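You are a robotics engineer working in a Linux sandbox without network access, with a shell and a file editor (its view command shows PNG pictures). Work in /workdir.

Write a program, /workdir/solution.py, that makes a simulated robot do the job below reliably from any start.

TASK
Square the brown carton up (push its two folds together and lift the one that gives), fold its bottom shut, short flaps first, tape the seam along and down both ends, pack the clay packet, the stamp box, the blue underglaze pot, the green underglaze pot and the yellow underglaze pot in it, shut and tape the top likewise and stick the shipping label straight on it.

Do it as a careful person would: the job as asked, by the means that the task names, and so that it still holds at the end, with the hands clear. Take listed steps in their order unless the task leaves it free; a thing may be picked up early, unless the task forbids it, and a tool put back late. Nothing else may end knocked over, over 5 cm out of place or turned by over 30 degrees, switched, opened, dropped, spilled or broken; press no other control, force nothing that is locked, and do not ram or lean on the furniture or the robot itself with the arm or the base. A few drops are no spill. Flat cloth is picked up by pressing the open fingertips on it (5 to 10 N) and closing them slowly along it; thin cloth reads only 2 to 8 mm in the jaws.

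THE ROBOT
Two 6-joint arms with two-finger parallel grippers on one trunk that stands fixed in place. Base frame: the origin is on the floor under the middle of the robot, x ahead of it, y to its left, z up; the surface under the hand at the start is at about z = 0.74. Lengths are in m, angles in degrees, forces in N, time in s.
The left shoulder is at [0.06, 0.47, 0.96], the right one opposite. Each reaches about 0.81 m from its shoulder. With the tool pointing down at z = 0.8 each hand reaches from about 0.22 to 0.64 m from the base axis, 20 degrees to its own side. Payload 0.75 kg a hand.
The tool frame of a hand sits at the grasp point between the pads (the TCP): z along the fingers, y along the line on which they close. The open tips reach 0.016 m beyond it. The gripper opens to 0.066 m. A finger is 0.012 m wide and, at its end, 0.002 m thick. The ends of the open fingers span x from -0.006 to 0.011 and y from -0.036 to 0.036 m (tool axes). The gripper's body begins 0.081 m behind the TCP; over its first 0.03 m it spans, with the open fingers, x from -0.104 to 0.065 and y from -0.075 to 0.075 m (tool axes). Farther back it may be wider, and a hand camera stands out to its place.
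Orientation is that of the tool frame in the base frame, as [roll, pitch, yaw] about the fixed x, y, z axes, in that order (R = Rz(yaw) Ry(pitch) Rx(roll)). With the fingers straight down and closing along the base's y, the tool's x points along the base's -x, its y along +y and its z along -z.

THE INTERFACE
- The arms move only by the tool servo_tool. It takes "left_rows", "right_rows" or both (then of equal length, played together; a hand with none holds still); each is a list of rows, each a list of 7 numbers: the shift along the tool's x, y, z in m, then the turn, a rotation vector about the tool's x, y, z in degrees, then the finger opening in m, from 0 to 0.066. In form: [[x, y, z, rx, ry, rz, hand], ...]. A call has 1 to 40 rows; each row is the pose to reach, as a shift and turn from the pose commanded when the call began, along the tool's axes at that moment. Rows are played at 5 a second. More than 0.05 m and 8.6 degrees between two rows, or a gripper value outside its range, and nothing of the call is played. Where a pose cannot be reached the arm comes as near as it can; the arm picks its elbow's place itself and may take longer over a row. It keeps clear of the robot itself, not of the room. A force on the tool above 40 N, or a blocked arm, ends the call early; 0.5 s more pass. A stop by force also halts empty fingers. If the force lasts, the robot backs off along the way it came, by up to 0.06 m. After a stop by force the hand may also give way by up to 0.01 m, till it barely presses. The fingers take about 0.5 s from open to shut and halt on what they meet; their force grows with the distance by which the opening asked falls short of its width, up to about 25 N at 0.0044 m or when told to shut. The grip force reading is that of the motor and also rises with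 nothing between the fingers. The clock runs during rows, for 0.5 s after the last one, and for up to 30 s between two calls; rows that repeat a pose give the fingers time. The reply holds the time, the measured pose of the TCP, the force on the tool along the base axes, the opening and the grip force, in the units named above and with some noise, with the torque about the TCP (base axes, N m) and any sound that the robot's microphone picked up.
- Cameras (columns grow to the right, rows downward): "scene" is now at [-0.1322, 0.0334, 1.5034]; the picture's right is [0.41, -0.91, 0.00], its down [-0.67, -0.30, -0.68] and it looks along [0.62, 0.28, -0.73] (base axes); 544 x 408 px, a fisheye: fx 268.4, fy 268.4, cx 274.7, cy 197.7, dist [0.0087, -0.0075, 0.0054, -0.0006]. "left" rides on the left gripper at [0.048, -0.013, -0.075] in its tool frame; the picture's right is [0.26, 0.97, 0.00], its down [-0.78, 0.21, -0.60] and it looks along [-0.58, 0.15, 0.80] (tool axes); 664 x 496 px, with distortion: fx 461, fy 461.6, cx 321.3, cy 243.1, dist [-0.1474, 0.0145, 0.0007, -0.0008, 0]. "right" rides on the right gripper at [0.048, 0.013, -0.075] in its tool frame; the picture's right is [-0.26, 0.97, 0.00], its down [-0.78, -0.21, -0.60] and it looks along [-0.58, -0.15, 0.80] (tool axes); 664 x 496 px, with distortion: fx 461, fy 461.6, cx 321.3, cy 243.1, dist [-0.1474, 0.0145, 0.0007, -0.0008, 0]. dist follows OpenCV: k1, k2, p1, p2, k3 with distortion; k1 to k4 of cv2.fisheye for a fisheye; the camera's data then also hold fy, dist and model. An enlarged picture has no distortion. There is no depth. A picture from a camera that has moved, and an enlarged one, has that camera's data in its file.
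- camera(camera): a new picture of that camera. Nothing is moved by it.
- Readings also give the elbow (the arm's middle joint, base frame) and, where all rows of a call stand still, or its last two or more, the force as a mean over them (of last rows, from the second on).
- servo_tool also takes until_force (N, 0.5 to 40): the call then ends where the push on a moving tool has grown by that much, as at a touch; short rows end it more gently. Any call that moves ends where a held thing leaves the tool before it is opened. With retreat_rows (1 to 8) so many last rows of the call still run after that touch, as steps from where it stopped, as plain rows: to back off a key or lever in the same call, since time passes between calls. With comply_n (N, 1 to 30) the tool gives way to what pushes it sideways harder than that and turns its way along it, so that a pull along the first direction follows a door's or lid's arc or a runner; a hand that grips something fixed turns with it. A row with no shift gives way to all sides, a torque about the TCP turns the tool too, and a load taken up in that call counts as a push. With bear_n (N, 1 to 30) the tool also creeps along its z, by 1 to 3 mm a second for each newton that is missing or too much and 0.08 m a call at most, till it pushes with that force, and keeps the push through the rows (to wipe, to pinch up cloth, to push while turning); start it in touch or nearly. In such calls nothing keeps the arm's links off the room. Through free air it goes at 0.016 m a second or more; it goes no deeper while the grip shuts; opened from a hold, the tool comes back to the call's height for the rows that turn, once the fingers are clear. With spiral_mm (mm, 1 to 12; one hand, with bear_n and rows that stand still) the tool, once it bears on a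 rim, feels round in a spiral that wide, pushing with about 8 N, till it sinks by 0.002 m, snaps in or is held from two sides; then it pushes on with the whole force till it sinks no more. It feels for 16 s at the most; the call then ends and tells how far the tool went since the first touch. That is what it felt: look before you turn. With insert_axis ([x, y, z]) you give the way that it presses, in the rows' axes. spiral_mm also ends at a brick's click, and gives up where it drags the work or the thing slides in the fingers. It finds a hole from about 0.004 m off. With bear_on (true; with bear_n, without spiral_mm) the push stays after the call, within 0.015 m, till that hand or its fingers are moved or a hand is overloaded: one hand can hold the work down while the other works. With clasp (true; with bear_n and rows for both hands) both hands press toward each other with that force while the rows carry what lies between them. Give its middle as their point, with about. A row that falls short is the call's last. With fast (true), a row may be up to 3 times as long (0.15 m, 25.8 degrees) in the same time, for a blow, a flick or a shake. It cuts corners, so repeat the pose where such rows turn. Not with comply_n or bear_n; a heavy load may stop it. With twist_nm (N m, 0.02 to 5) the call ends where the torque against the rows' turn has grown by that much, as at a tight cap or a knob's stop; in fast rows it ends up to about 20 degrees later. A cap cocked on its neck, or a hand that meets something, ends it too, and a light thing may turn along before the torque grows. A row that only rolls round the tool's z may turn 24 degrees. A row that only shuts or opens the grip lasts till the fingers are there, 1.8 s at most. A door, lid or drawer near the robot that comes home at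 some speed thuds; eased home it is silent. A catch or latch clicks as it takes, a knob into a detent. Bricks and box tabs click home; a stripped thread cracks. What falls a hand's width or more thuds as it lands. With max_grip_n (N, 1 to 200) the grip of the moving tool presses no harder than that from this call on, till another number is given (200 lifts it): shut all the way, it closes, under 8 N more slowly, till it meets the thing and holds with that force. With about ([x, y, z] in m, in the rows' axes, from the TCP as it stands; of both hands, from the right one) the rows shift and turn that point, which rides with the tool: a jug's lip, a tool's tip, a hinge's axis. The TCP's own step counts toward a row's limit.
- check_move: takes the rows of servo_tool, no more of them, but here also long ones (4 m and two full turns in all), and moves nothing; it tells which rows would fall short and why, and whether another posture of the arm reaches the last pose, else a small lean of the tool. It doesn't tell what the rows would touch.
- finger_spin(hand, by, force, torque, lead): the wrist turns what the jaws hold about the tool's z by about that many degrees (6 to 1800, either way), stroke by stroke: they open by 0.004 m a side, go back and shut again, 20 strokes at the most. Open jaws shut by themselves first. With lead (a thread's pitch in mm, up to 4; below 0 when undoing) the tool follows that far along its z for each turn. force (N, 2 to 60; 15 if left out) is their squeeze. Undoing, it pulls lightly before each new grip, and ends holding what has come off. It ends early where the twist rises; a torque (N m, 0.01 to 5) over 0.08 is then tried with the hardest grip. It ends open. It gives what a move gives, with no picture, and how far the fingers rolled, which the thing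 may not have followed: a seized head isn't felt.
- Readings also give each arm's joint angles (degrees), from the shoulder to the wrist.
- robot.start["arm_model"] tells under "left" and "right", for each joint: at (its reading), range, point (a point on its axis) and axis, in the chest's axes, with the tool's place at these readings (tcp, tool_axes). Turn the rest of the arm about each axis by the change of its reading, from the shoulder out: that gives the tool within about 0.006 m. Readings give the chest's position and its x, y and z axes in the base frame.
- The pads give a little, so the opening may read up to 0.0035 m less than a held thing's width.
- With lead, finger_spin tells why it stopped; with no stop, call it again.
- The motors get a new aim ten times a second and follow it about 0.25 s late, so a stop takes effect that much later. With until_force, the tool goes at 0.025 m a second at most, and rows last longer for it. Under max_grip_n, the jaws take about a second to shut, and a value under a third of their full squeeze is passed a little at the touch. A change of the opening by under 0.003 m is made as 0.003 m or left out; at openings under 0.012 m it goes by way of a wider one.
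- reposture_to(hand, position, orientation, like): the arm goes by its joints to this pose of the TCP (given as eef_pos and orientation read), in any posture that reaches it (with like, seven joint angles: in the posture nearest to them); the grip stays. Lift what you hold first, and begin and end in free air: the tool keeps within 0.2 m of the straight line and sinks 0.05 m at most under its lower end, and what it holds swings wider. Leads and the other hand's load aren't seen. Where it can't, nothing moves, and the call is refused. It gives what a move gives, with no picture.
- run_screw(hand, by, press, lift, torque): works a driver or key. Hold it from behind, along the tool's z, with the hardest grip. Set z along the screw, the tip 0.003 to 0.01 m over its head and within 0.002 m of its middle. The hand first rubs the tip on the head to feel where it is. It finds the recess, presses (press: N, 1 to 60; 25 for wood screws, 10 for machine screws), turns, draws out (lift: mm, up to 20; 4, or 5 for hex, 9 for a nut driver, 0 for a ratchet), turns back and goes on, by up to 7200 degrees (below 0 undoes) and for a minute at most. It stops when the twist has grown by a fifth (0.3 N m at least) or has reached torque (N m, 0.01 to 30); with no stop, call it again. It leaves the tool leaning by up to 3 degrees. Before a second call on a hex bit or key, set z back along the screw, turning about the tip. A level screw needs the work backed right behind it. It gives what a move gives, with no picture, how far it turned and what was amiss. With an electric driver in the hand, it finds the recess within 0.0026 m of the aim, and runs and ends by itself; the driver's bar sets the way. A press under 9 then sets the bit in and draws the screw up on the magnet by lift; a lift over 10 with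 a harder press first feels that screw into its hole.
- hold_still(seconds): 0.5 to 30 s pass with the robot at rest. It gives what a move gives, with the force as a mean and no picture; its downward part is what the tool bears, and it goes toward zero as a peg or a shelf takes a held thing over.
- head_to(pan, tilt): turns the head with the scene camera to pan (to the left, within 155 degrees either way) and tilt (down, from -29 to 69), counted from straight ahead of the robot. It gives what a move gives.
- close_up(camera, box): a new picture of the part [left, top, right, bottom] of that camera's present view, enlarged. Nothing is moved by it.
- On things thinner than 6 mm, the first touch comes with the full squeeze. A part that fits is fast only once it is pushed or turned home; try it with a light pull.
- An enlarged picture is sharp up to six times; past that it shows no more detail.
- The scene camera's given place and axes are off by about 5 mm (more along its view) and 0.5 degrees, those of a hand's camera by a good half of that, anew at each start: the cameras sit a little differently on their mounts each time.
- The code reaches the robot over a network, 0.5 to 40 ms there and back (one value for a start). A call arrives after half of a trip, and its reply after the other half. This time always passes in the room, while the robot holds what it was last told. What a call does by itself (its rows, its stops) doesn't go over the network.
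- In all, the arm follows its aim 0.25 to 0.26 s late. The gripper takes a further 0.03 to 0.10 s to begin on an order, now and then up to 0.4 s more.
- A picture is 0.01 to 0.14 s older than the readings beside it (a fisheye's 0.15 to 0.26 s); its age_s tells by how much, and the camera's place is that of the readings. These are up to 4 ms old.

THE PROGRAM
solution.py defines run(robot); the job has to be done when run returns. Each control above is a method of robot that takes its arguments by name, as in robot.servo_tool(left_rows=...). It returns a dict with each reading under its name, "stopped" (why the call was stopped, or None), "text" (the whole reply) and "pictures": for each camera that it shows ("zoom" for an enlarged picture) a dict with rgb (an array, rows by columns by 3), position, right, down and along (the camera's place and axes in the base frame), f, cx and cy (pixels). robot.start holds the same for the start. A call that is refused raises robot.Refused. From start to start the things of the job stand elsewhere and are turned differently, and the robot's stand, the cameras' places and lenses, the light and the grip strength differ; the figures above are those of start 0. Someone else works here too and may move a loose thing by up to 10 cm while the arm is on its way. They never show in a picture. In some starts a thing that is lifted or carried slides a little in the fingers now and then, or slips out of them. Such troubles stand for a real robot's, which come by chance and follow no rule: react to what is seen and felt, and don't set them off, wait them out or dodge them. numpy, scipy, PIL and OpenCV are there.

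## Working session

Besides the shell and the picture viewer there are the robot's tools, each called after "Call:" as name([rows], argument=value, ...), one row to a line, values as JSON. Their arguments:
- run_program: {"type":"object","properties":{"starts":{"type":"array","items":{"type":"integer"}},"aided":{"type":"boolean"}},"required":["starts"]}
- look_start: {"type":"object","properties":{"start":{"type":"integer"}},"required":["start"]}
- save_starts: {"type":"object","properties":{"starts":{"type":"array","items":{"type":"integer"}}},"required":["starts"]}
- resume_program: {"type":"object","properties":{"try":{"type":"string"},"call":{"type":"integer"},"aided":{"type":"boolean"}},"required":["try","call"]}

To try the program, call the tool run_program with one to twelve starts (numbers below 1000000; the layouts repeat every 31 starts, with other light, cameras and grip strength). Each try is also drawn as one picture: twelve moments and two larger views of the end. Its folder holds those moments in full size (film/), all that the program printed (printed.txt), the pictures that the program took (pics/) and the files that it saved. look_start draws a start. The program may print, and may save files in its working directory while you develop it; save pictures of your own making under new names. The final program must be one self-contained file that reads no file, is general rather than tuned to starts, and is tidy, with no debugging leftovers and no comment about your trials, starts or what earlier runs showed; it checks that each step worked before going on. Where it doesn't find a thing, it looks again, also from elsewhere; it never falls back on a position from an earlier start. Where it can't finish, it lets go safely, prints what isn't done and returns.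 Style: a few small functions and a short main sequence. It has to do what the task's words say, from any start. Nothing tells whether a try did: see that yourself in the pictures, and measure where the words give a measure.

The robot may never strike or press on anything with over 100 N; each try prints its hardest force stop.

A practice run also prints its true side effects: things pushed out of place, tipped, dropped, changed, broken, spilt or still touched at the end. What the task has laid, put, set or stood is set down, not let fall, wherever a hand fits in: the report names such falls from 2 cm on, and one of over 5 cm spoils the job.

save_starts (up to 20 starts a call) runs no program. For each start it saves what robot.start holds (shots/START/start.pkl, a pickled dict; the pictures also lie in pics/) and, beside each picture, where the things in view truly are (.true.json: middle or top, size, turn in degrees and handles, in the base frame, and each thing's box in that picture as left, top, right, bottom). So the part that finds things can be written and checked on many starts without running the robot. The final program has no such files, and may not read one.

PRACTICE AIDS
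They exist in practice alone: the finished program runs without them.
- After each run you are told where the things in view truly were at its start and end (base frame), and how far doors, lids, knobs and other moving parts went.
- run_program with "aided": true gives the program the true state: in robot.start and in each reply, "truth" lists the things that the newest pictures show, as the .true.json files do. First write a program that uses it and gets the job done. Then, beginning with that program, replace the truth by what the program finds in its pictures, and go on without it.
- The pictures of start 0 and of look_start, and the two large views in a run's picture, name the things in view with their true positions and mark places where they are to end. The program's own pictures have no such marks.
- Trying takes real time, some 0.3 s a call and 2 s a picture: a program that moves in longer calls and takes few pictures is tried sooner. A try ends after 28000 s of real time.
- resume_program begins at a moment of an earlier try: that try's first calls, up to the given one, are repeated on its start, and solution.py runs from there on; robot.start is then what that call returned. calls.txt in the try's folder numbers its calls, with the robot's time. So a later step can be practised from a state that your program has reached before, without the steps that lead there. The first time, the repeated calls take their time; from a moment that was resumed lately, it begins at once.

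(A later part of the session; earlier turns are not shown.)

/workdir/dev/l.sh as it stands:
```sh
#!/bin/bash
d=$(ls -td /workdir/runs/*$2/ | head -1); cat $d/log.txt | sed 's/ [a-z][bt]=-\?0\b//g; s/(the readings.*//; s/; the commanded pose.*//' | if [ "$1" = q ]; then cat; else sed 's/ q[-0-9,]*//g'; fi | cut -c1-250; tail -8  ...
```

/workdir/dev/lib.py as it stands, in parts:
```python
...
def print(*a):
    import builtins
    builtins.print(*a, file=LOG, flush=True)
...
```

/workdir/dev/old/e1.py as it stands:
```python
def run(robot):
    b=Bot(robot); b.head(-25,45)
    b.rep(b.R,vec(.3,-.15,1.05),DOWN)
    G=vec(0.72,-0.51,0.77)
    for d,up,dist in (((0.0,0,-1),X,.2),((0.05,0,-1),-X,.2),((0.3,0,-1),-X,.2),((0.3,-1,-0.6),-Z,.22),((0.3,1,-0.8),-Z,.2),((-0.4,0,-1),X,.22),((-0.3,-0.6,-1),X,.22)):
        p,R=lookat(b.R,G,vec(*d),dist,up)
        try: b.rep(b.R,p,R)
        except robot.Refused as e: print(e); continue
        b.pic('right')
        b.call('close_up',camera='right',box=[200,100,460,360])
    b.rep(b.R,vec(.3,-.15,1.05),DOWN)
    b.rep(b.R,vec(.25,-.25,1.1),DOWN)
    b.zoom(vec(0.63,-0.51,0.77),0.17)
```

Call:
run_program(starts=[22], aided=true)

```text
start 22: the program ran to its end; ended at 45 s after 25 calls; force stops 0; side effects: none; picture: runs/020_start22/film.png
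truly, at the start (base frame, m): brown carton middle [0.429, -0.042, 0.742], turned -90.0 degrees; clay packet middle [0.393, 0.279, 0.759], turned 7.0 degrees; brown carton inside top [0.38, -0.042, 0.818], turned -90.0 degrees; stamp box middle [0.492, 0.137, 0.756], turned -51.0 degrees; blue underglaze pot middle [0.34, 0.128, 0.763], turned -78.0 degrees; green underglaze pot middle [0.501, 0.263, 0.763], turned 10.0 degrees; yellow underglaze pot middle [0.318, 0.215, 0.763], turned 116.0 degrees; shipping label middle [0.613, 0.182, 0.815], turned -79.0 degrees; brown carton left bottom flap middle [0.339, -0.007, 0.748], turned to 0.0 degrees (shut 90.0, open 0.0); brown carton front bottom flap middle [0.335, -0.042, 0.742], turned to 0.0 degrees (shut 90.0, open 0.0); label feeder middle [0.639, 0.186, 0.777], turned -79.0 degrees; brown carton left wall middle [0.429, -0.007, 0.748], turned to 2.0 degrees (shut 90.0, open 0.0); brown carton back bottom flap middle [0.335, -0.192, 0.751], turned to 0.0 degrees (shut 90.0, open 0.0); brown carton left top flap middle [0.519, -0.007, 0.748], turned to 0.0 degrees (shut 90.0, open 0.0); brown carton back wall middle [0.429, -0.192, 0.751], turned to 178.0 degrees (shut 90.0, open 0.0); middle mould piece middle [0.5, 0.579, 0.779], turned -85.0 degrees
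truly, at the end (base frame, m): brown carton middle [0.434, -0.13, 0.742], turned -91.0 degrees; clay packet middle [0.393, 0.279, 0.759], turned 7.0 degrees; brown carton inside top [0.384, -0.129, 0.818], turned -91.0 degrees; stamp box middle [0.492, 0.137, 0.756], turned -51.0 degrees; blue underglaze pot middle [0.34, 0.128, 0.763], turned -78.0 degrees; green underglaze pot middle [0.501, 0.263, 0.763], turned 10.0 degrees; yellow underglaze pot middle [0.318, 0.215, 0.763], turned 116.0 degrees; shipping label middle [0.613, 0.182, 0.815], turned -79.0 degrees; brown carton back wall middle [0.431, -0.276, 0.778], turned to 167.7 degrees (shut 90.0, open 0.0); brown carton back top flap middle [0.525, -0.278, 0.778], turned to 0.0 degrees (shut 90.0, open 0.0); brown carton back bottom flap middle [0.338, -0.275, 0.778], turned to 0.0 degrees (shut 90.0, open 0.0); brown carton right bottom flap middle [0.341, -0.312, 0.758], turned to -0.0 degrees (shut 90.0, open 0.0); brown carton left wall middle [0.434, -0.093, 0.762], turned to 12.3 degrees (shut 90.0, open 0.0); brown carton front top flap middle [0.528, -0.131, 0.742], turned to 0.1 degrees (shut 90.0, open 0.0); brown carton front bottom flap middle [0.34, -0.128, 0.742], turned to 0.1 degrees (shut 90.0, open 0.0); label feeder middle [0.639, 0.186, 0.777], turned -79.0 degrees
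truly, parts that move: brown carton left bottom flap turns from 90 (shut) to 0 (open) degrees: 0 at the start, 0 to 0 on the way, 0 at the end; brown carton front bottom flap turns from 90 (shut) to 0 (open) degrees: 0 at the start, 0 to 0.1 on the way, 0.1 at the end; brown carton left wall turns from 90 (shut) to 0 (open) degrees: 2 at the start, 2 to 62.8 on the way, 12.3 at the end; brown carton back bottom flap turns from 90 (shut) to 0 (open) degrees: 0 at the start, 0 to 0 on the way, 0 at the end; brown carton left top flap turns from 90 (shut) to 0 (open) degrees: 0 at the start, 0 to 0 on the way, 0 at the end; brown carton back wall turns from 90 (shut) to 0 (open) degrees: 178 at the start, 117.2 to 178 on the way, 167.7 at the end; brown carton back top flap turns from 90 (shut) to 0 (open) degrees: 0 at the start, 0 to 0 on the way, 0 at the end; brown carton front top flap turns from 90 (shut) to 0 (open) degrees: 0 at the start, 0 to 0.1 on the way, 0.1 at the end
```

```bash
cd /workdir; dev/l.sh; python3 dev/m.py - 5 320
```

```text
7 L p428,78,758 e-2,-1,0 r1,0,0 f-2,21,6 w0 | R p431,-305,760 e2,-1,-1 r0,0,0 f-4,-20,4 w40 |
8 L p434,4,757 e5,3,1 r0,0,1 f-5,12,2 w0 | R p428,-305,886 e-1,2,1 r0,0,0 f0,-4,1 w40 |
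   T bw=117 lw=63 ('435,-117,742', -92.0, 0) ('386,-116,819', -92.0, None)
9 L p432,1,757 e3,0,1 r0,0,1 f-3,5,6 w0 | R p430,-375,808 e1,0,2 r0,0,0 f1,0,3 w40 |
   T bw=159 lw=21 ('435,-119,742', -92.0, 0) ('385,-117,818', -92.0, None)
429,-217,743
10 R p429,-355,807 e0,0,1 r0,0,0 f0,0,2 w40 |
12 L p426,-8,758 e-7,-11,4 r0,0,-1 f1,-2,3 w0 | R p424,-223,889 e-5,5,-4 r0,0,1 f0,0,-3 w40 |
   T bw=168 lw=12 ('434,-130,742', -91.0, 0) ('384,-129,818', -91.0, None)
13 R p424,-224,887 e-5,2,-5 r-1,0,1 f0,0,1 w40 |
   T bw=168 lw=12 ('434,-130,742', -91.0, 0) ('384,-129,818', -91.0, None)
15 L p432,142,903 e0,-1,-2 r0,0,1 f5,-3,-2 w0 |
   T bw=168 lw=12 ('434,-130,742', -91.0, 0) ('384,-129,818', -91.0, None)
16 R p426,-115,840 e-3,-4,-9 r-1,1,0 f-3,-4,1 w40 |
   T bw=168 lw=12 ('434,-130,742', -91.0, 0) ('384,-129,818', -91.0, None)
18 R p429,-227,889 e0,-1,-3 r0,0,0 f5,2,-2 w40 |
   T bw=168 lw=12 ('434,-130,742', -91.0, 0) ('384,-129,818', -91.0, None)
19 R p428,-267,919 e-1,-1,-2 r0,0,0 f4,1,-2 w40 |
   T bw=168 lw=12 ('434,-130,742', -91.0, 0) ('384,-129,818', -91.0, None)
20 R p420,-220,879 e-9,0,-14 r-1,2,1 f-3,-1,0 w40 |
   T bw=168 lw=12 ('434,-130,742', -91.0, 0) ('384,-129,818', -91.0, None)
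21 R p426,-101,822 e-3,-5,-9 r-1,1,0 f-4,-3,1 w40 |
   T bw=168 lw=12 ('434,-130,742', -91.0, 0) ('384,-129,818', -91.0, None)
23 R p429,-227,889 e0,-1,-3 r0,0,0 f4,1,-2 w40 |
   T bw=168 lw=12 ('434,-130,742', -91.0, 0) ('384,-129,818', -91.0, None)
24 R p428,-267,919 e-1,-1,-3 r0,0,0 f4,1,-2 w40 |
   T bw=168 lw=12 ('434,-130,742', -91.0, 0) ('384,-129,818', -91.0, None)
/workdir/runs/020_start22 5
```

View /workdir/tmp/m.png

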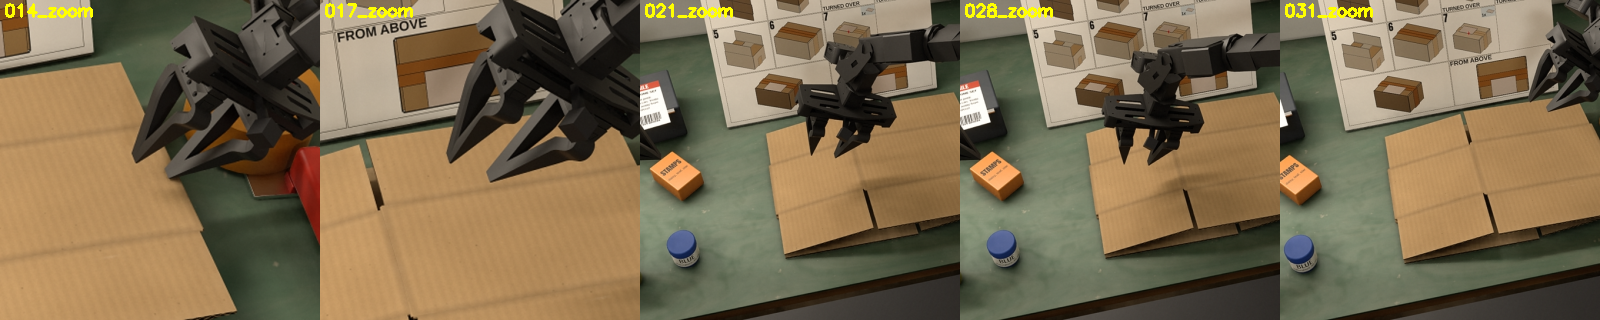

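```bash
cd /workdir; echo ------; cat dev/p0_base.py
```

```text
------
from collections import namedtuple

import cv2
import numpy as np
from scipy.optimize import least_squares
from scipy.spatial.transform import Rotation

TABLE = 0.74
X, Y, Z = np.eye(3)
ZERO = np.zeros(3)


class Failure(Exception):
    """A step did not work."""


# ---------------------------------------------------------------- geometry

def vec(*values):
    return np.array(values, float)


def norm(v):
    return float(np.linalg.norm(v))


def unit(v):
    return np.asarray(v, float) / norm(v)


def cos(degrees):
    return np.cos(np.radians(degrees))


def sin(degrees):
    return np.sin(np.radians(degrees))


def wrap(degrees, period=360):
    return (degrees + period / 2) % period - period / 2


def heading(degrees):
    return vec(cos(degrees), sin(degrees), 0)


def azimuth(v):
    return float(np.degrees(np.arctan2(v[1], v[0])))


def level(p, z=0.0):
    return vec(p[0], p[1], z)


def turned(rotvec):
    return Rotation.from_rotvec(rotvec, degrees=True).as_matrix()


def rot(axis, degrees):
    return turned(unit(axis) * degrees)


def rotvec(R):
    return Rotation.from_matrix(R).as_rotvec(degrees=True)


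def frame(z, y=None, x=None):
    """Tool axes with the fingers along z, and y or x as near as can be to the one given."""
    z = unit(z)
    y = unit(np.cross(z, x) if y is None else y - np.dot(y, z) * z)
    return np.column_stack([np.cross(y, z), y, z])


def sloped(direction, degrees):
    """A level direction, tipped down."""
    return direction * cos(degrees) - Z * sin(degrees)


DOWN = frame(-Z, Y)


# ---------------------------------------------------------------- arms

UPPER_ARM, FOREARM, HAND, BEND = 0.3058, 0.3, 0.1997, 11.27
TIP, OPEN = 0.016, 0.066
JOINT_RANGE = np.array([[-172, 172], [-100, 68], [5, 175], [-172, 172], [-102, 124], [-172, 172]])
STIFFNESS = vec(75, 230, 160, 100, 170, 12)
FRICTION = vec(0.25, 0.5, 0.38, 0.14, 0.12, 0.38)
SAG = vec(0, 0.4, 0.1, 0, 0, 0)

# A waypoint: place, axes, opening, and the force that the hand is to exert. None keeps what was.
Way = namedtuple('Way', 'p R grip push', defaults=(None,) * 4)


class Arm:
    """The readings, the aim and the kinematics of one arm."""

    def __init__(self, side, reply):
        self.side, self.sign = side, 1 if side == 'left' else -1
        self.shoulder = vec(0.06, 0.47 * self.sign, 0.96)
        self.lever = ZERO
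        self.read(reply)
        self.aim_here(min(self.width, OPEN))

    def read(self, reply):
        key = self.side + '_'
        if key + 'eef_pos' in reply:
            self.p = np.array(reply[key + 'eef_pos'])
            self.R = Rotation.from_euler('xyz', reply[key + 'orientation'], degrees=True).as_matrix()
            self.force = np.array(reply[key + 'contact_force'])
            self.width = reply[key + 'width']
            self.q = np.array(reply[key + 'joint angles'])[[0, 1, 3, 4, 5, 6]]

    def aim_here(self, grip):
        self.goal = Way(self.p, self.R, grip, ZERO)
        self.command = (self.p, self.R)
        self.goal_q, self.slack = self.q, np.zeros(6)

    def chain(self, q):
        """The tool's place and axes, the joints' axes and a point on each."""
        base = rot(Z, -self.sign * q[0])
        elbow = self.shoulder + base @ rot(Y, q[1] + BEND) @ Z * UPPER_ARM
        fore = base @ rot(Y, q[1] + q[2])
        wrist = elbow + fore @ Z * FOREARM
        roll = fore @ rot(Z, -self.sign * q[3])
        R = roll @ rot(Y, q[4]) @ rot(Z, -self.sign * q[5])
        axes = [-self.sign * Z, base @ Y, base @ Y, -self.sign * fore @ Z, roll @ Y, -self.sign * R @ Z]
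        return wrist + R @ Z * HAND, R, np.array(axes), np.array([self.shoulder] * 2 + [elbow] + [wrist] * 3)

    def solve(self, p, R, near=None):
        """Joint angles for a pose (those nearest to near, else with the wrist bent down), or None."""
        w = p - R @ Z * HAND - self.shoulder
        d = norm(w)
        if not 0.1 < d < UPPER_ARM + FOREARM - 0.003:
            return None
        lean = np.degrees(np.arctan2(norm(w[:2]), w[2]))
        upper = lean - np.degrees(np.arccos((UPPER_ARM ** 2 + d * d - FOREARM ** 2) / (2 * UPPER_ARM * d))) - BEND
        fore = lean + np.degrees(np.arccos((FOREARM ** 2 + d * d - UPPER_ARM ** 2) / (2 * FOREARM * d)))
        M = (rot(Z, azimuth(w)) @ rot(Y, fore)).T @ R
        found = []
        for s in (1, -1):
            q = vec(-self.sign * azimuth(w), upper, fore - upper, -self.sign * azimuth(s * M[:, 2]),
                    s * np.degrees(np.arccos(np.clip(M[2, 2], -1, 1))), -self.sign * azimuth(s * M[2] * (-1, 1, 1)))
            if np.all((q > JOINT_RANGE[:, 0]) & (q < JOINT_RANGE[:, 1])):
                found.append(q)
        if near is not None:
            found.sort(key=lambda q: norm(q - near))
        return found[0] if found else None

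    def compensate(self, way):
        """The pose to command so that the soft joints come to rest at way and exert its push."""
        q = self.solve(way.p, way.R, self.goal_q)
        if q is None:
            return way.p, way.R
        self.slack = np.clip(self.slack + (q - self.goal_q) * 4, -FRICTION, FRICTION)
        self.goal_q = q
        _, _, axes, points = self.chain(q)
        torque = np.sum(axes * np.cross(way.p + way.R @ self.lever - points, way.push), axis=1)
        return self.chain(q + self.slack - SAG + np.degrees(torque / STIFFNESS))[:2]

    def trim(self, gain=0.8):
        """Take what the free arm misses its goal by as an offset of the command."""
        p, R = self.command
        self.command = (p + gain * (self.p - self.goal.p), turned(gain * rotvec(self.R @ self.goal.R.T)) @ R)

    def tip(self):
        return self.p + self.R @ Z * TIP


def between(a, b, t):
    return Way(a.p + (b.p - a.p) * t, turned(rotvec(b.R @ a.R.T) * t) @ a.R, b.grip, a.push + (b.push - a.push) * t)


def at_tip(point, R, grip=None, push=None, across=0.0):
    """The waypoint that puts the fingertips (or the point across from their middle) at point."""
    return Way(point - R @ vec(0, across, TIP), R, grip, push)


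class Robot:
    """Both arms and the cameras."""

    def __init__(self, api):
        self.api = api
        self.left, self.right = Arm('left', api.start), Arm('right', api.start)
        self.arms = (self.left, self.right)
        self.scene = api.start['pictures'].get('scene')

    def call(self, name, **arguments):
        reply = getattr(self.api, name)(**arguments)
        for arm in self.arms:
            arm.read(reply)
        return reply

    def move(self, paths, speed=0.08, turn=30, **options):
        """Play {arm: waypoints} together, waypoint by waypoint. False if the arms were stopped."""
        paths = {arm: [path] if isinstance(path, Way) else list(path) for arm, path in paths.items()}
        steps, last = [], {arm: arm.goal for arm in paths}
        for i in range(max(map(len, paths.values()))):
            ends = {arm: Way(*(old if new is None else new for new, old in zip(path[min(i, len(path) - 1)], last[arm])))
                    for arm, path in paths.items()}
            seconds = max(max(norm(ends[a].p - last[a].p) / speed, norm(rotvec(ends[a].R @ last[a].R.T)) / turn,
                              norm(ends[a].push - last[a].push) / 15) for a in paths)
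            count = max(1, int(np.ceil(seconds * 5 - 1e-6)))
            steps += [{a: between(last[a], ends[a], (k + 1) / count) for a in paths} for k in range(count)]
            last = ends
        return all(self.play(steps[i:i + 38], options) for i in range(0, len(steps), 38))

    def play(self, steps, options):
        tracks = {arm: [(*arm.compensate(step[arm]), step[arm].grip) for step in steps] for arm in steps[0]}
        gap = max(max(norm(t[0][0] - a.command[0]) / 0.045, norm(rotvec(t[0][1] @ a.command[1].T)) / 8)
                  for a, t in tracks.items())
        rows = {}
        for arm, track in tracks.items():
            p0, R0 = arm.command
            first = [(*between(Way(p0, R0, 0, ZERO), Way(*track[0][:2], 0, ZERO), k / np.ceil(gap))[:2], track[0][2])
                     for k in range(1, int(np.ceil(gap)))]
            rows[arm.side + '_rows'] = [[*map(float, R0.T @ (p - p0)), *map(float, rotvec(R0.T @ R)), float(grip)]
                                        for p, R, grip in first + track]
        reply = self.call('servo_tool', **rows, **options)
        for arm, track in tracks.items():
            arm.goal, arm.command = steps[-1][arm], track[-1][:2]
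            if reply['stopped']:
                arm.aim_here(arm.goal.grip)
        return not reply['stopped']

    def fly(self, paths, speed=0.17, turn=36):
        """A move through free air."""
        if not self.move(paths, speed, turn):
            raise Failure('an arm met something on its way')
        for arm in paths:
            arm.trim()

    def swing(self, goals, speed=0.17):
        """Go to {arm: waypoint} by the joints."""
        ends = {arm: arm.solve(way.p, way.R) for arm, way in goals.items()}
        if any(q is None for q in ends.values()):
            raise Failure('a pose is out of reach')
        poses = {arm: [arm.chain(arm.goal_q + (q - arm.goal_q) * t)[:2] for t in np.linspace(0, 1, 201)]
                 for arm, q in ends.items()}
        pace = np.max([[max(norm(b[0] - a[0]) / speed, norm(rotvec(b[1] @ a[1].T)) / 36) for a, b in zip(ps, ps[1:])]
                       for ps in poses.values()], axis=0).cumsum()
        marks = np.searchsorted(pace, np.linspace(0, pace[-1], int(pace[-1] * 5.5) + 2)[1:] - 1e-9) + 1
        self.fly({arm: [Way(*ps[k], goals[arm].grip, goals[arm].push) for k in marks] for arm, ps in poses.items()},
                 speed * 1.1, 39)

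    def picture(self, camera):
        picture = self.call('camera', camera=camera)['pictures'][camera]
        if camera == 'scene':
            self.scene = picture
        return picture

    def look(self, pan, tilt):
        self.call('head_to', pan=pan, tilt=tilt)
        return self.picture('scene')

    def zoom(self, point, radius):
        """An enlarged picture from the head's camera of what lies within radius of point."""
        u, v = project(self.scene, point)[0]
        half = radius / norm(point - self.scene['position']) * self.scene['f']
        height, width = self.scene['rgb'].shape[:2]
        box = [max(0, u - half), max(0, v - half), min(width - 1, u + half), min(height - 1, v + half)]
        return self.call('close_up', camera='scene', box=[int(b) for b in box])['pictures']['zoom']


# ---------------------------------------------------------------- cameras

def lens(picture):
    matrix = np.array([[picture['f'], 0, picture['cx']], [0, picture.get('fy', picture['f']), picture['cy']], [0, 0, 1]])
    axes = np.array([picture['right'], picture['down'], picture['along']], float)
    return matrix, np.array(picture.get('dist', np.zeros(5)), float), axes


def project(picture, points):
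    matrix, dist, axes = lens(picture)
    q = (np.reshape(points, (-1, 3)) - picture['position']) @ axes.T
    flat = q[:, :2] / np.maximum(q[:, 2:], 1e-3)
    if picture.get('model') == 'fisheye':
        return cv2.fisheye.distortPoints(flat[:, None], matrix, dist)[:, 0]
    r2 = np.minimum(np.sum(flat ** 2, axis=1, keepdims=True), 2)
    return flat * (1 + dist[0] * r2 + dist[1] * r2 ** 2) * matrix.diagonal()[:2] + matrix[:2, 2]


def rays(picture, pixels):
    matrix, dist, axes = lens(picture)
    undistort = cv2.fisheye.undistortPoints if picture.get('model') == 'fisheye' else cv2.undistortPoints
    flat = undistort(np.array(pixels, float).reshape(-1, 1, 2), matrix, dist)[:, 0]
    return flat @ axes[:2] + axes[2]


def on_level(picture, pixels, z):
    d = rays(picture, pixels)
    return picture['position'] + d * ((z - picture['position'][2]) / d[:, 2:])
```

```bash
cd /workdir; cat dev/dbg.py; echo ------; cat dev/e1.py; echo -----; cat dev/b.sh dev/l.sh dev/m.py; ls runs
```

```text
# ---- DEV ONLY
import builtins, json, pickle
np.set_printoptions(precision=4, suppress=True, linewidth=200)
LOG = None
RESUME = None
def log(*a):
    global LOG
    if LOG is None: LOG = open('log.txt', 'w')
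    builtins.print(*a, file=LOG, flush=True)
def mm(v): return ','.join(str(int(round(x * 1000))) for x in v)
def ii(v): return ','.join(str(int(round(x))) for x in v)
Arm.__str__ = lambda s: f"{s.side[0].upper()} p{mm(s.p)} e{mm(s.p-s.goal.p)} r{ii(rotvec(s.R@s.goal.R.T))} f{ii(s.force)} w{s.width*1000:.0f} q{ii(s.q)} |"
_Robot = Robot
class Robot(_Robot):
    def __init__(s, api):
        s.n = 0; s.last = api.start; s.quiet = False; s.mem = {}
        if RESUME:
            s.api = api; st = pickle.loads(RESUME); s.n = st['n']; s.mem = st['mem']
            s.left, s.right = Arm.__new__(Arm), Arm.__new__(Arm); s.arms = (s.left, s.right)
            for a in s.arms: a.__dict__.update(st[a.side]); a.goal = Way(*a.goal)
            s.scene = dict(st['scene'], rgb=np.zeros((408, 544, 3), np.uint8))
        else: super().__init__(api)
        s.sf = open('state.pkl', 'wb')
    def save(s):
        st = dict(n=s.n, mem=s.mem, scene={k: v for k, v in s.scene.items() if k != 'rgb'}, **{a.side: dict(a.__dict__, goal=tuple(a.goal)) for a in s.arms})
        pickle.dump(st, s.sf); s.sf.flush()
    def call(s, name, **kw):
        s.save(); s.n += 1
        r = s.last = super().call(name, **kw)
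        if name == 'servo_tool':
            extra = [l for l in r['text'].split('\n') if not l.startswith(('t:', 'left', 'right', 'chest', 'head', 'stops so far', 'truth'))]
            if extra: log('   !', s.n, *[e[:300] for e in extra])
        return r
    def play(s, steps, options):
        for a in steps[0]:
            if any(a.solve(st[a].p, st[a].R) is None for st in steps): log('   ! no IK', a.side)
        ok = super().play(steps, options)
        if not s.quiet or not ok: log(s.n, *steps[0])
        return ok
    def truth(s):
        t = s.last.get('truth') or []
        return {x['name']: x for x in t}
    def angles(s):
        T = s.truth()
        log('   T', ' '.join(sorted(''.join(w[0] for w in k.split()[2:4]) + '=' + str(round(t['now'])) for k, t in T.items() if 'now' in t)), *[(mm(t.get('centre', t.get('top'))), t.get('yaw'), t.get('tilt')) for k, t in T.items() if k in ('brown carton', 'brown carton inside')])
    def gun(s):
        t = s.truth().get('red tape gun'); log('   G', t and {k: v for k, v in t.items() if k in ('centre', 'yaw', 'tilt', 'handles', 'foot_top_z')})
def loadpic(f):
    p = json.load(open(f[:-4] + '.json')); p['rgb'] = cv2.imread(f)[..., ::-1].copy()
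    for k in ('position', 'right', 'down', 'along'): p[k] = np.array(p[k])
    return p
def run(api):
    b = Robot(api)
    try: main(b)
    except Failure as e: log('FAILURE', e)
    finally: b.save()
------
def main(b):
    L,R=b.arms; b.look(-12,48); u=-Y; b.quiet=True
    C0=vec(.429,-.042,TABLE); A=C0-u*.113; C=C0+u*.263
    FL=lambda e:frame(sloped(u,e),x=-X); RR=frame(sloped(-u,52),x=-Z)
    tl=lambda p,e=65,push=ZERO:at_tip(p,FL(e),0,push)
    tr=lambda p,push=ZERO:at_tip(p-RR@X*.008,RR,.04,push)
    b.swing({L:tl(A-u*.02+Z*.12),R:tr(C+u*.02+Z*.12)})
    b.fly({L:tl(A-u*.018+Z*.025),R:tr(C+u*.025+Z*.025)},.1)
    b.move({L:tl(A-u*.018+Z*.003,push=-Z*4),R:tr(C+u*.025+Z*.005,-Z*3)},.04)
    zl,zr=L.p[2],R.p[2]
    b.move({L:Way(level(tl(A).p,zl),push=-Z*4+u*9),R:Way(level(tr(C).p,zr),push=-Z*3-u*9)},.04)
    A=level(L.tip(),zl-.0145); pr=level(R.p,zr); A[0]=pr[0]=.429; b.quiet=False
    b.move({L:tl(A,push=-Z*5+u*20),R:Way(pr,push=-u*20-Z*2)},.04)
    arc=lambda th:(u*(cos(th)-1)+Z*(sin(th)-.035))*.147
    ls,rs=[],[]
    for th,F,e,s in ((12,18,65,0),(25,11,62,.015),(45,7,58,.045),(62,5,55,.08),(45,2,55,.08),(20,0,55,.08)):
        d=unit(u*.37+arc(th)); ls.append(tl(A+u*s,e,-Z*2+d*(F+2)));rs.append(Way(pr+arc(th)+u*s,push=-d*F))
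    b.move({L:ls[:4],R:rs[:4]},.05); b.angles(); b.move({L:ls[4:],R:rs[4:]},.06); b.angles()
    B=level(R.goal.p-arc(20),TABLE)-u*.167+Z*.0035
    log(mm(B))
    def vee(th,push,off=ZERO,w=.04):
        e=max(50,th/2); Rv=frame(sloped(-u,e),x=-X); t=max(th,e); a=w*sin(e)+w*cos(e)/sin(t)*cos(t)
        return at_tip(B+(u*cos(th)+Z*sin(th))*.147+Z*.0035+u*.003-u*a+off,Rv,w,push,np.sign(Rv[2,1])*w/2)
    b.fly({R:[Way(R.goal.p+u*.02+Z*.04),vee(22,ZERO,u*.025+Z*.04),vee(22,ZERO,u*.025+Z*.004)]}); b.zoom(R.p,.08)
    A=level(L.tip(),A[2]); ls,rs=[],[]
    for th,F,e in ((22,6,55),(45,7,55),(65,5,50),(84,4,46)):
        d=unit(u*.37+arc(th)); ls.append(tl(A,e,-Z*3+d*F)); rs.append(vee(th,-d*F))
    b.move({L:ls,R:rs},.06); b.angles()
    b.move({R:vee(85,-Z*10-u*3)}); b.angles(); b.zoom(R.p,.08)
    b.move({L:[tl(A-u*.02,46),tl(A-u*.14+Z*.15,46)]},.12); b.angles()
    for top in (140,150):
        b.move({R:[vee(th,-Z*F-u*F*k) for th,F,k in ((100,9,.25),(115,7,.1),(130,5,0),(top,4,0))]},.07); b.angles()
        b.zoom(B+Z*.08-u*.14,.24)
        b.move({R:[vee(th,-Z*F) for th,F in ((130,3),(115,2),(100,1),(85,0))]},.07); b.angles()
        b.move({R:vee(80,ZERO,u*.03+Z*.03)}); b.angles()
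        if top==140: b.move({R:[vee(80,-Z*3),vee(88,-Z*10-u*2)]}); b.angles()
    b.zoom(B+Z*.08-u*.11,.24)
-----
#!/bin/bash
# b.sh NAME [RUN CALL]
cd /workdir; cat dev/p?_*.py dev/dbg.py > dev/all.py; cat dev/all.py dev/$1.py > solution.py
if [ -n "$2" ]; then python3 - "$2" "$3" <<'PY'
import sys,glob,pickle
sys.path.insert(0,'/workdir/dev')
d=sorted(glob.glob(f'/workdir/runs/{sys.argv[1]}*'))[0]
f=open(d+'/state.pkl','rb'); st=[]
while True:
    try: st.append(pickle.load(f))
    except EOFError: break
st=[x for x in st if x['n']==int(sys.argv[2])][-1]
open('/workdir/solution.py','a').write(f'\nRESUME = {pickle.dumps(st)!r}\n'); print(d)
PY
fi
python3 -m py_compile solution.py
#!/bin/bash
d=$(ls -td /workdir/runs/*$2/ | head -1); cat $d/log.txt | sed 's/ [a-z][bt]=-\?0\b//g; s/(the readings.*//; s/; the commanded pose.*//' | if [ "$1" = q ]; then cat; else sed 's/ q[-0-9,]*//g'; fi | cut -c1-250; tail -8 $d/printed.txt
#!/usr/bin/env python3
# montage: m.py RUN [cols] [size] [filter...]  -> tmp/m.png
import sys,glob,cv2,numpy as np,os
run=sys.argv[1]
d=sorted(glob.glob(f'/workdir/runs/{run}*'),key=os.path.getmtime)[-1] if run!='-' else sorted(glob.glob('/workdir/runs/*'),key=os.path.getmtime)[-1]
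cols=int(sys.argv[2]) if len(sys.argv)>2 else 3
S=int(sys.argv[3]) if len(sys.argv)>3 else 500
fs=[f for f in sorted(glob.glob(d+'/pics/*.png')) if not os.path.basename(f).startswith('000')]
fl=sys.argv[4:]
def ok(f):
    b=os.path.basename(f); n=int(b.split('_')[0])
    if not fl: return 'scene' not in b
    nums=[x for x in fl if x[0].isdigit()]; cams=[x for x in fl if not x[0].isdigit()]
    a=not nums or any((int(x.split('-')[0])<=n<=int(x.split('-')[-1])) for x in nums)
    return a and (any(c in b for c in cams) if cams else True)
ims=[]
for f in fs:
    if not ok(f): continue
    i=cv2.imread(f); k=S/max(i.shape[:2]); i=cv2.resize(i,None,fx=k,fy=k,interpolation=cv2.INTER_AREA if k<1 else cv2.INTER_CUBIC)
    cv2.putText(i,os.path.basename(f)[:-4],(4,16),0,0.55,(0,255,255),2); ims.append(i)
H=max(i.shape[0] for i in ims)
ims=[np.pad(i,((0,H-i.shape[0]),(0,S-i.shape[1]),(0,0))) for i in ims]
while len(ims)%cols: ims.append(ims[0]*0)
cv2.imwrite('/workdir/tmp/m.png',np.vstack([np.hstack(ims[r:r+cols]) for r in range(0,len(ims),cols)]))
print(d,len(ims))
003_start0
004_start0
005_start16
006_start22
007_start22
008_start22
009_start22
010_start22
011_start22
012_start22
013_start22
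014_start16
014_start22
015_start22
016_start22
017_start22
018_start22
019_start22
020_start22
```

```bash
cd /workdir; ls runs/020_start22 runs/020_start22/film runs/020_start22/pics; cat runs/020_start22/log.txt; python3 -c "
import json;print(json.dumps(json.load(open('shots/22/pics/000_scene.true.json')),indent=0)[:200])"; ls shots/22/pics
```

```text
runs/020_start22:
calls.txt
film
film.png
log.txt
pics
printed.txt
solution.py
state.pkl

runs/020_start22/film:
00_0s.png
01_1s.png
02_1s.png
03_7s.png
04_15s.png
05_21s.png
06_21s.png
07_29s.png
08_34s.png
09_40s.png
10_40s.png
11_45s.png

runs/020_start22/pics:
000_left.json
000_left.png
000_right.json
000_right.png
000_scene.json
000_scene.png
002_scene.json
002_scene.png
014_zoom.json
014_zoom.png
017_zoom.json
017_zoom.png
021_zoom.json
021_zoom.png
028_zoom.json
028_zoom.png
031_zoom.json
031_zoom.png
7 L p428,78,758 e-2,-1,0 r1,0,0 f-2,21,6 w0 q40,44,86,31,38,17 | R p431,-305,760 e2,-1,-1 r0,0,0 f-4,-20,4 w40 q7,34,115,60,44,-133 |
8 L p434,4,757 e5,3,1 r0,0,1 f-5,12,2 w0 q43,52,75,44,36,12 | R p428,-305,886 e-1,2,1 r0,0,0 f0,-4,1 w40 q7,16,114,47,56,-113 |
   T bb=0 bt=0 bw=117 fb=0 ft=0 lb=0 lt=0 lw=63 ('435,-117,742', -92.0, 0) ('386,-116,819', -92.0, None)
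9 L p432,1,757 e3,0,1 r0,0,1 f-3,5,6 w0 q44,52,75,44,36,12 | R p430,-375,808 e1,0,2 r0,0,0 f1,0,3 w40 q-4,26,116,50,53,-131 |
   T bt=0 bw=159 fb=0 ft=0 lb=0 lt=0 lw=21 ('435,-119,742', -92.0, 0) ('385,-117,818', -92.0, None)
429,-217,743
10 R p429,-355,807 e0,0,1 r0,0,0 f0,0,2 w40 q-2,27,116,53,53,-42 |
12 L p426,-8,758 e-7,-11,4 r0,0,-1 f1,-2,3 w0 q43,52,79,65,34,-10 | R p424,-223,889 e-5,5,-4 r0,0,1 f0,0,-3 w40 q18,18,110,51,52,-16 |
   T bb=0 bt=0 bw=168 fb=0 ft=0 lb=0 lt=0 lw=12 ('434,-130,742', -91.0, 0) ('384,-129,818', -91.0, None)
13 R p424,-224,887 e-5,2,-5 r-1,0,1 f0,0,1 w40 q18,18,110,51,52,-15 |
   T bb=0 bt=0 bw=168 fb=0 ft=0 lb=0 lt=0 lw=12 ('434,-130,742', -91.0, 0) ('384,-129,818', -91.0, None)
15 L p432,142,903 e0,-1,-2 r0,0,1 f5,-3,-2 w0 q27,22,102,56,48,-9 |
   T bb=0 bt=0 bw=168 fb=0 ft=0 lb=0 lt=0 lw=12 ('434,-130,742', -91.0, 0) ('384,-129,818', -91.0, None)
16 R p426,-115,840 e-3,-4,-9 r-1,1,0 f-3,-4,1 w40 q38,32,88,20,50,26 |
   T bb=0 bt=0 bw=168 fb=0 ft=0 lb=0 lt=0 lw=12 ('434,-130,742', -91.0, 0) ('384,-129,818', -91.0, None)
18 R p429,-227,889 e0,-1,-3 r0,0,0 f5,2,-2 w40 q17,18,110,51,52,-16 |
   T bb=0 bt=0 bw=168 fb=0 ft=0 lt=0 lw=12 rb=0 ('434,-130,742', -91.0, 0) ('384,-129,818', -91.0, None)
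19 R p428,-267,919 e-1,-1,-2 r0,0,0 f4,1,-2 w40 q11,13,110,48,58,-16 |
   T bb=0 bt=0 bw=168 fb=0 ft=0 lw=12 rb=0 ('434,-130,742', -91.0, 0) ('384,-129,818', -91.0, None)
20 R p420,-220,879 e-9,0,-14 r-1,2,1 f-3,-1,0 w40 q19,19,110,51,51,-15 |
   T bb=0 bt=0 bw=168 fb=0 ft=0 lb=0 lw=12 rb=0 ('434,-130,742', -91.0, 0) ('384,-129,818', -91.0, None)
21 R p426,-101,822 e-3,-5,-9 r-1,1,0 f-4,-3,1 w40 q41,37,82,14,53,33 |
   T bb=0 bt=0 bw=168 fb=0 ft=0 lb=0 lt=0 lw=12 ('434,-130,742', -91.0, 0) ('384,-129,818', -91.0, None)
23 R p429,-227,889 e0,-1,-3 r0,0,0 f4,1,-2 w40 q17,18,110,51,52,-16 |
   T bb=0 bt=0 bw=168 fb=0 ft=0 lt=0 lw=12 rb=0 ('434,-130,742', -91.0, 0) ('384,-129,818', -91.0, None)
24 R p428,-267,919 e-1,-1,-3 r0,0,0 f4,1,-2 w40 q11,13,110,48,58,-16 |
   T bb=0 bt=0 bw=168 fb=0 ft=0 lw=12 rb=0 ('434,-130,742', -91.0, 0) ('384,-129,818', -91.0, None)
{
"time_s": 0.0,
"things": [
{
"name": "brown carton",
"centre": [
0.429,
-0.042,
0.742
],
"size": [
0.22,
0.111,
0.004
],
"yaw": -90.0,
"tilt": 0,
"foot_top_z": [
0.74,
0.743
]
},
{
"name": "clay pac
000_left.json
000_left.png
000_left.true.json
000_right.json
000_right.png
000_right.true.json
000_scene.json
000_scene.png
000_scene.true.json
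```

View /workdir/start0/pics/000_scene.png

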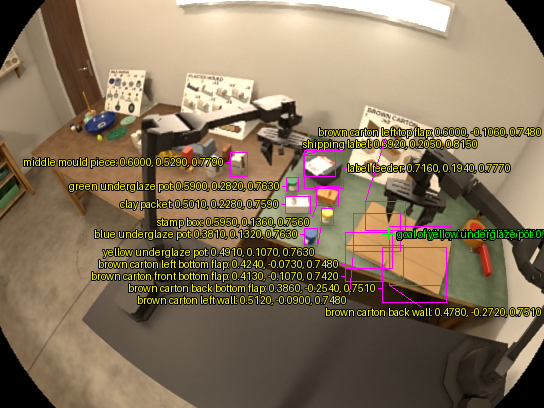

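```bash
cd /workdir; python3 dev/m.py 020 3 420
```

```text
/workdir/runs/020_start22 6
```

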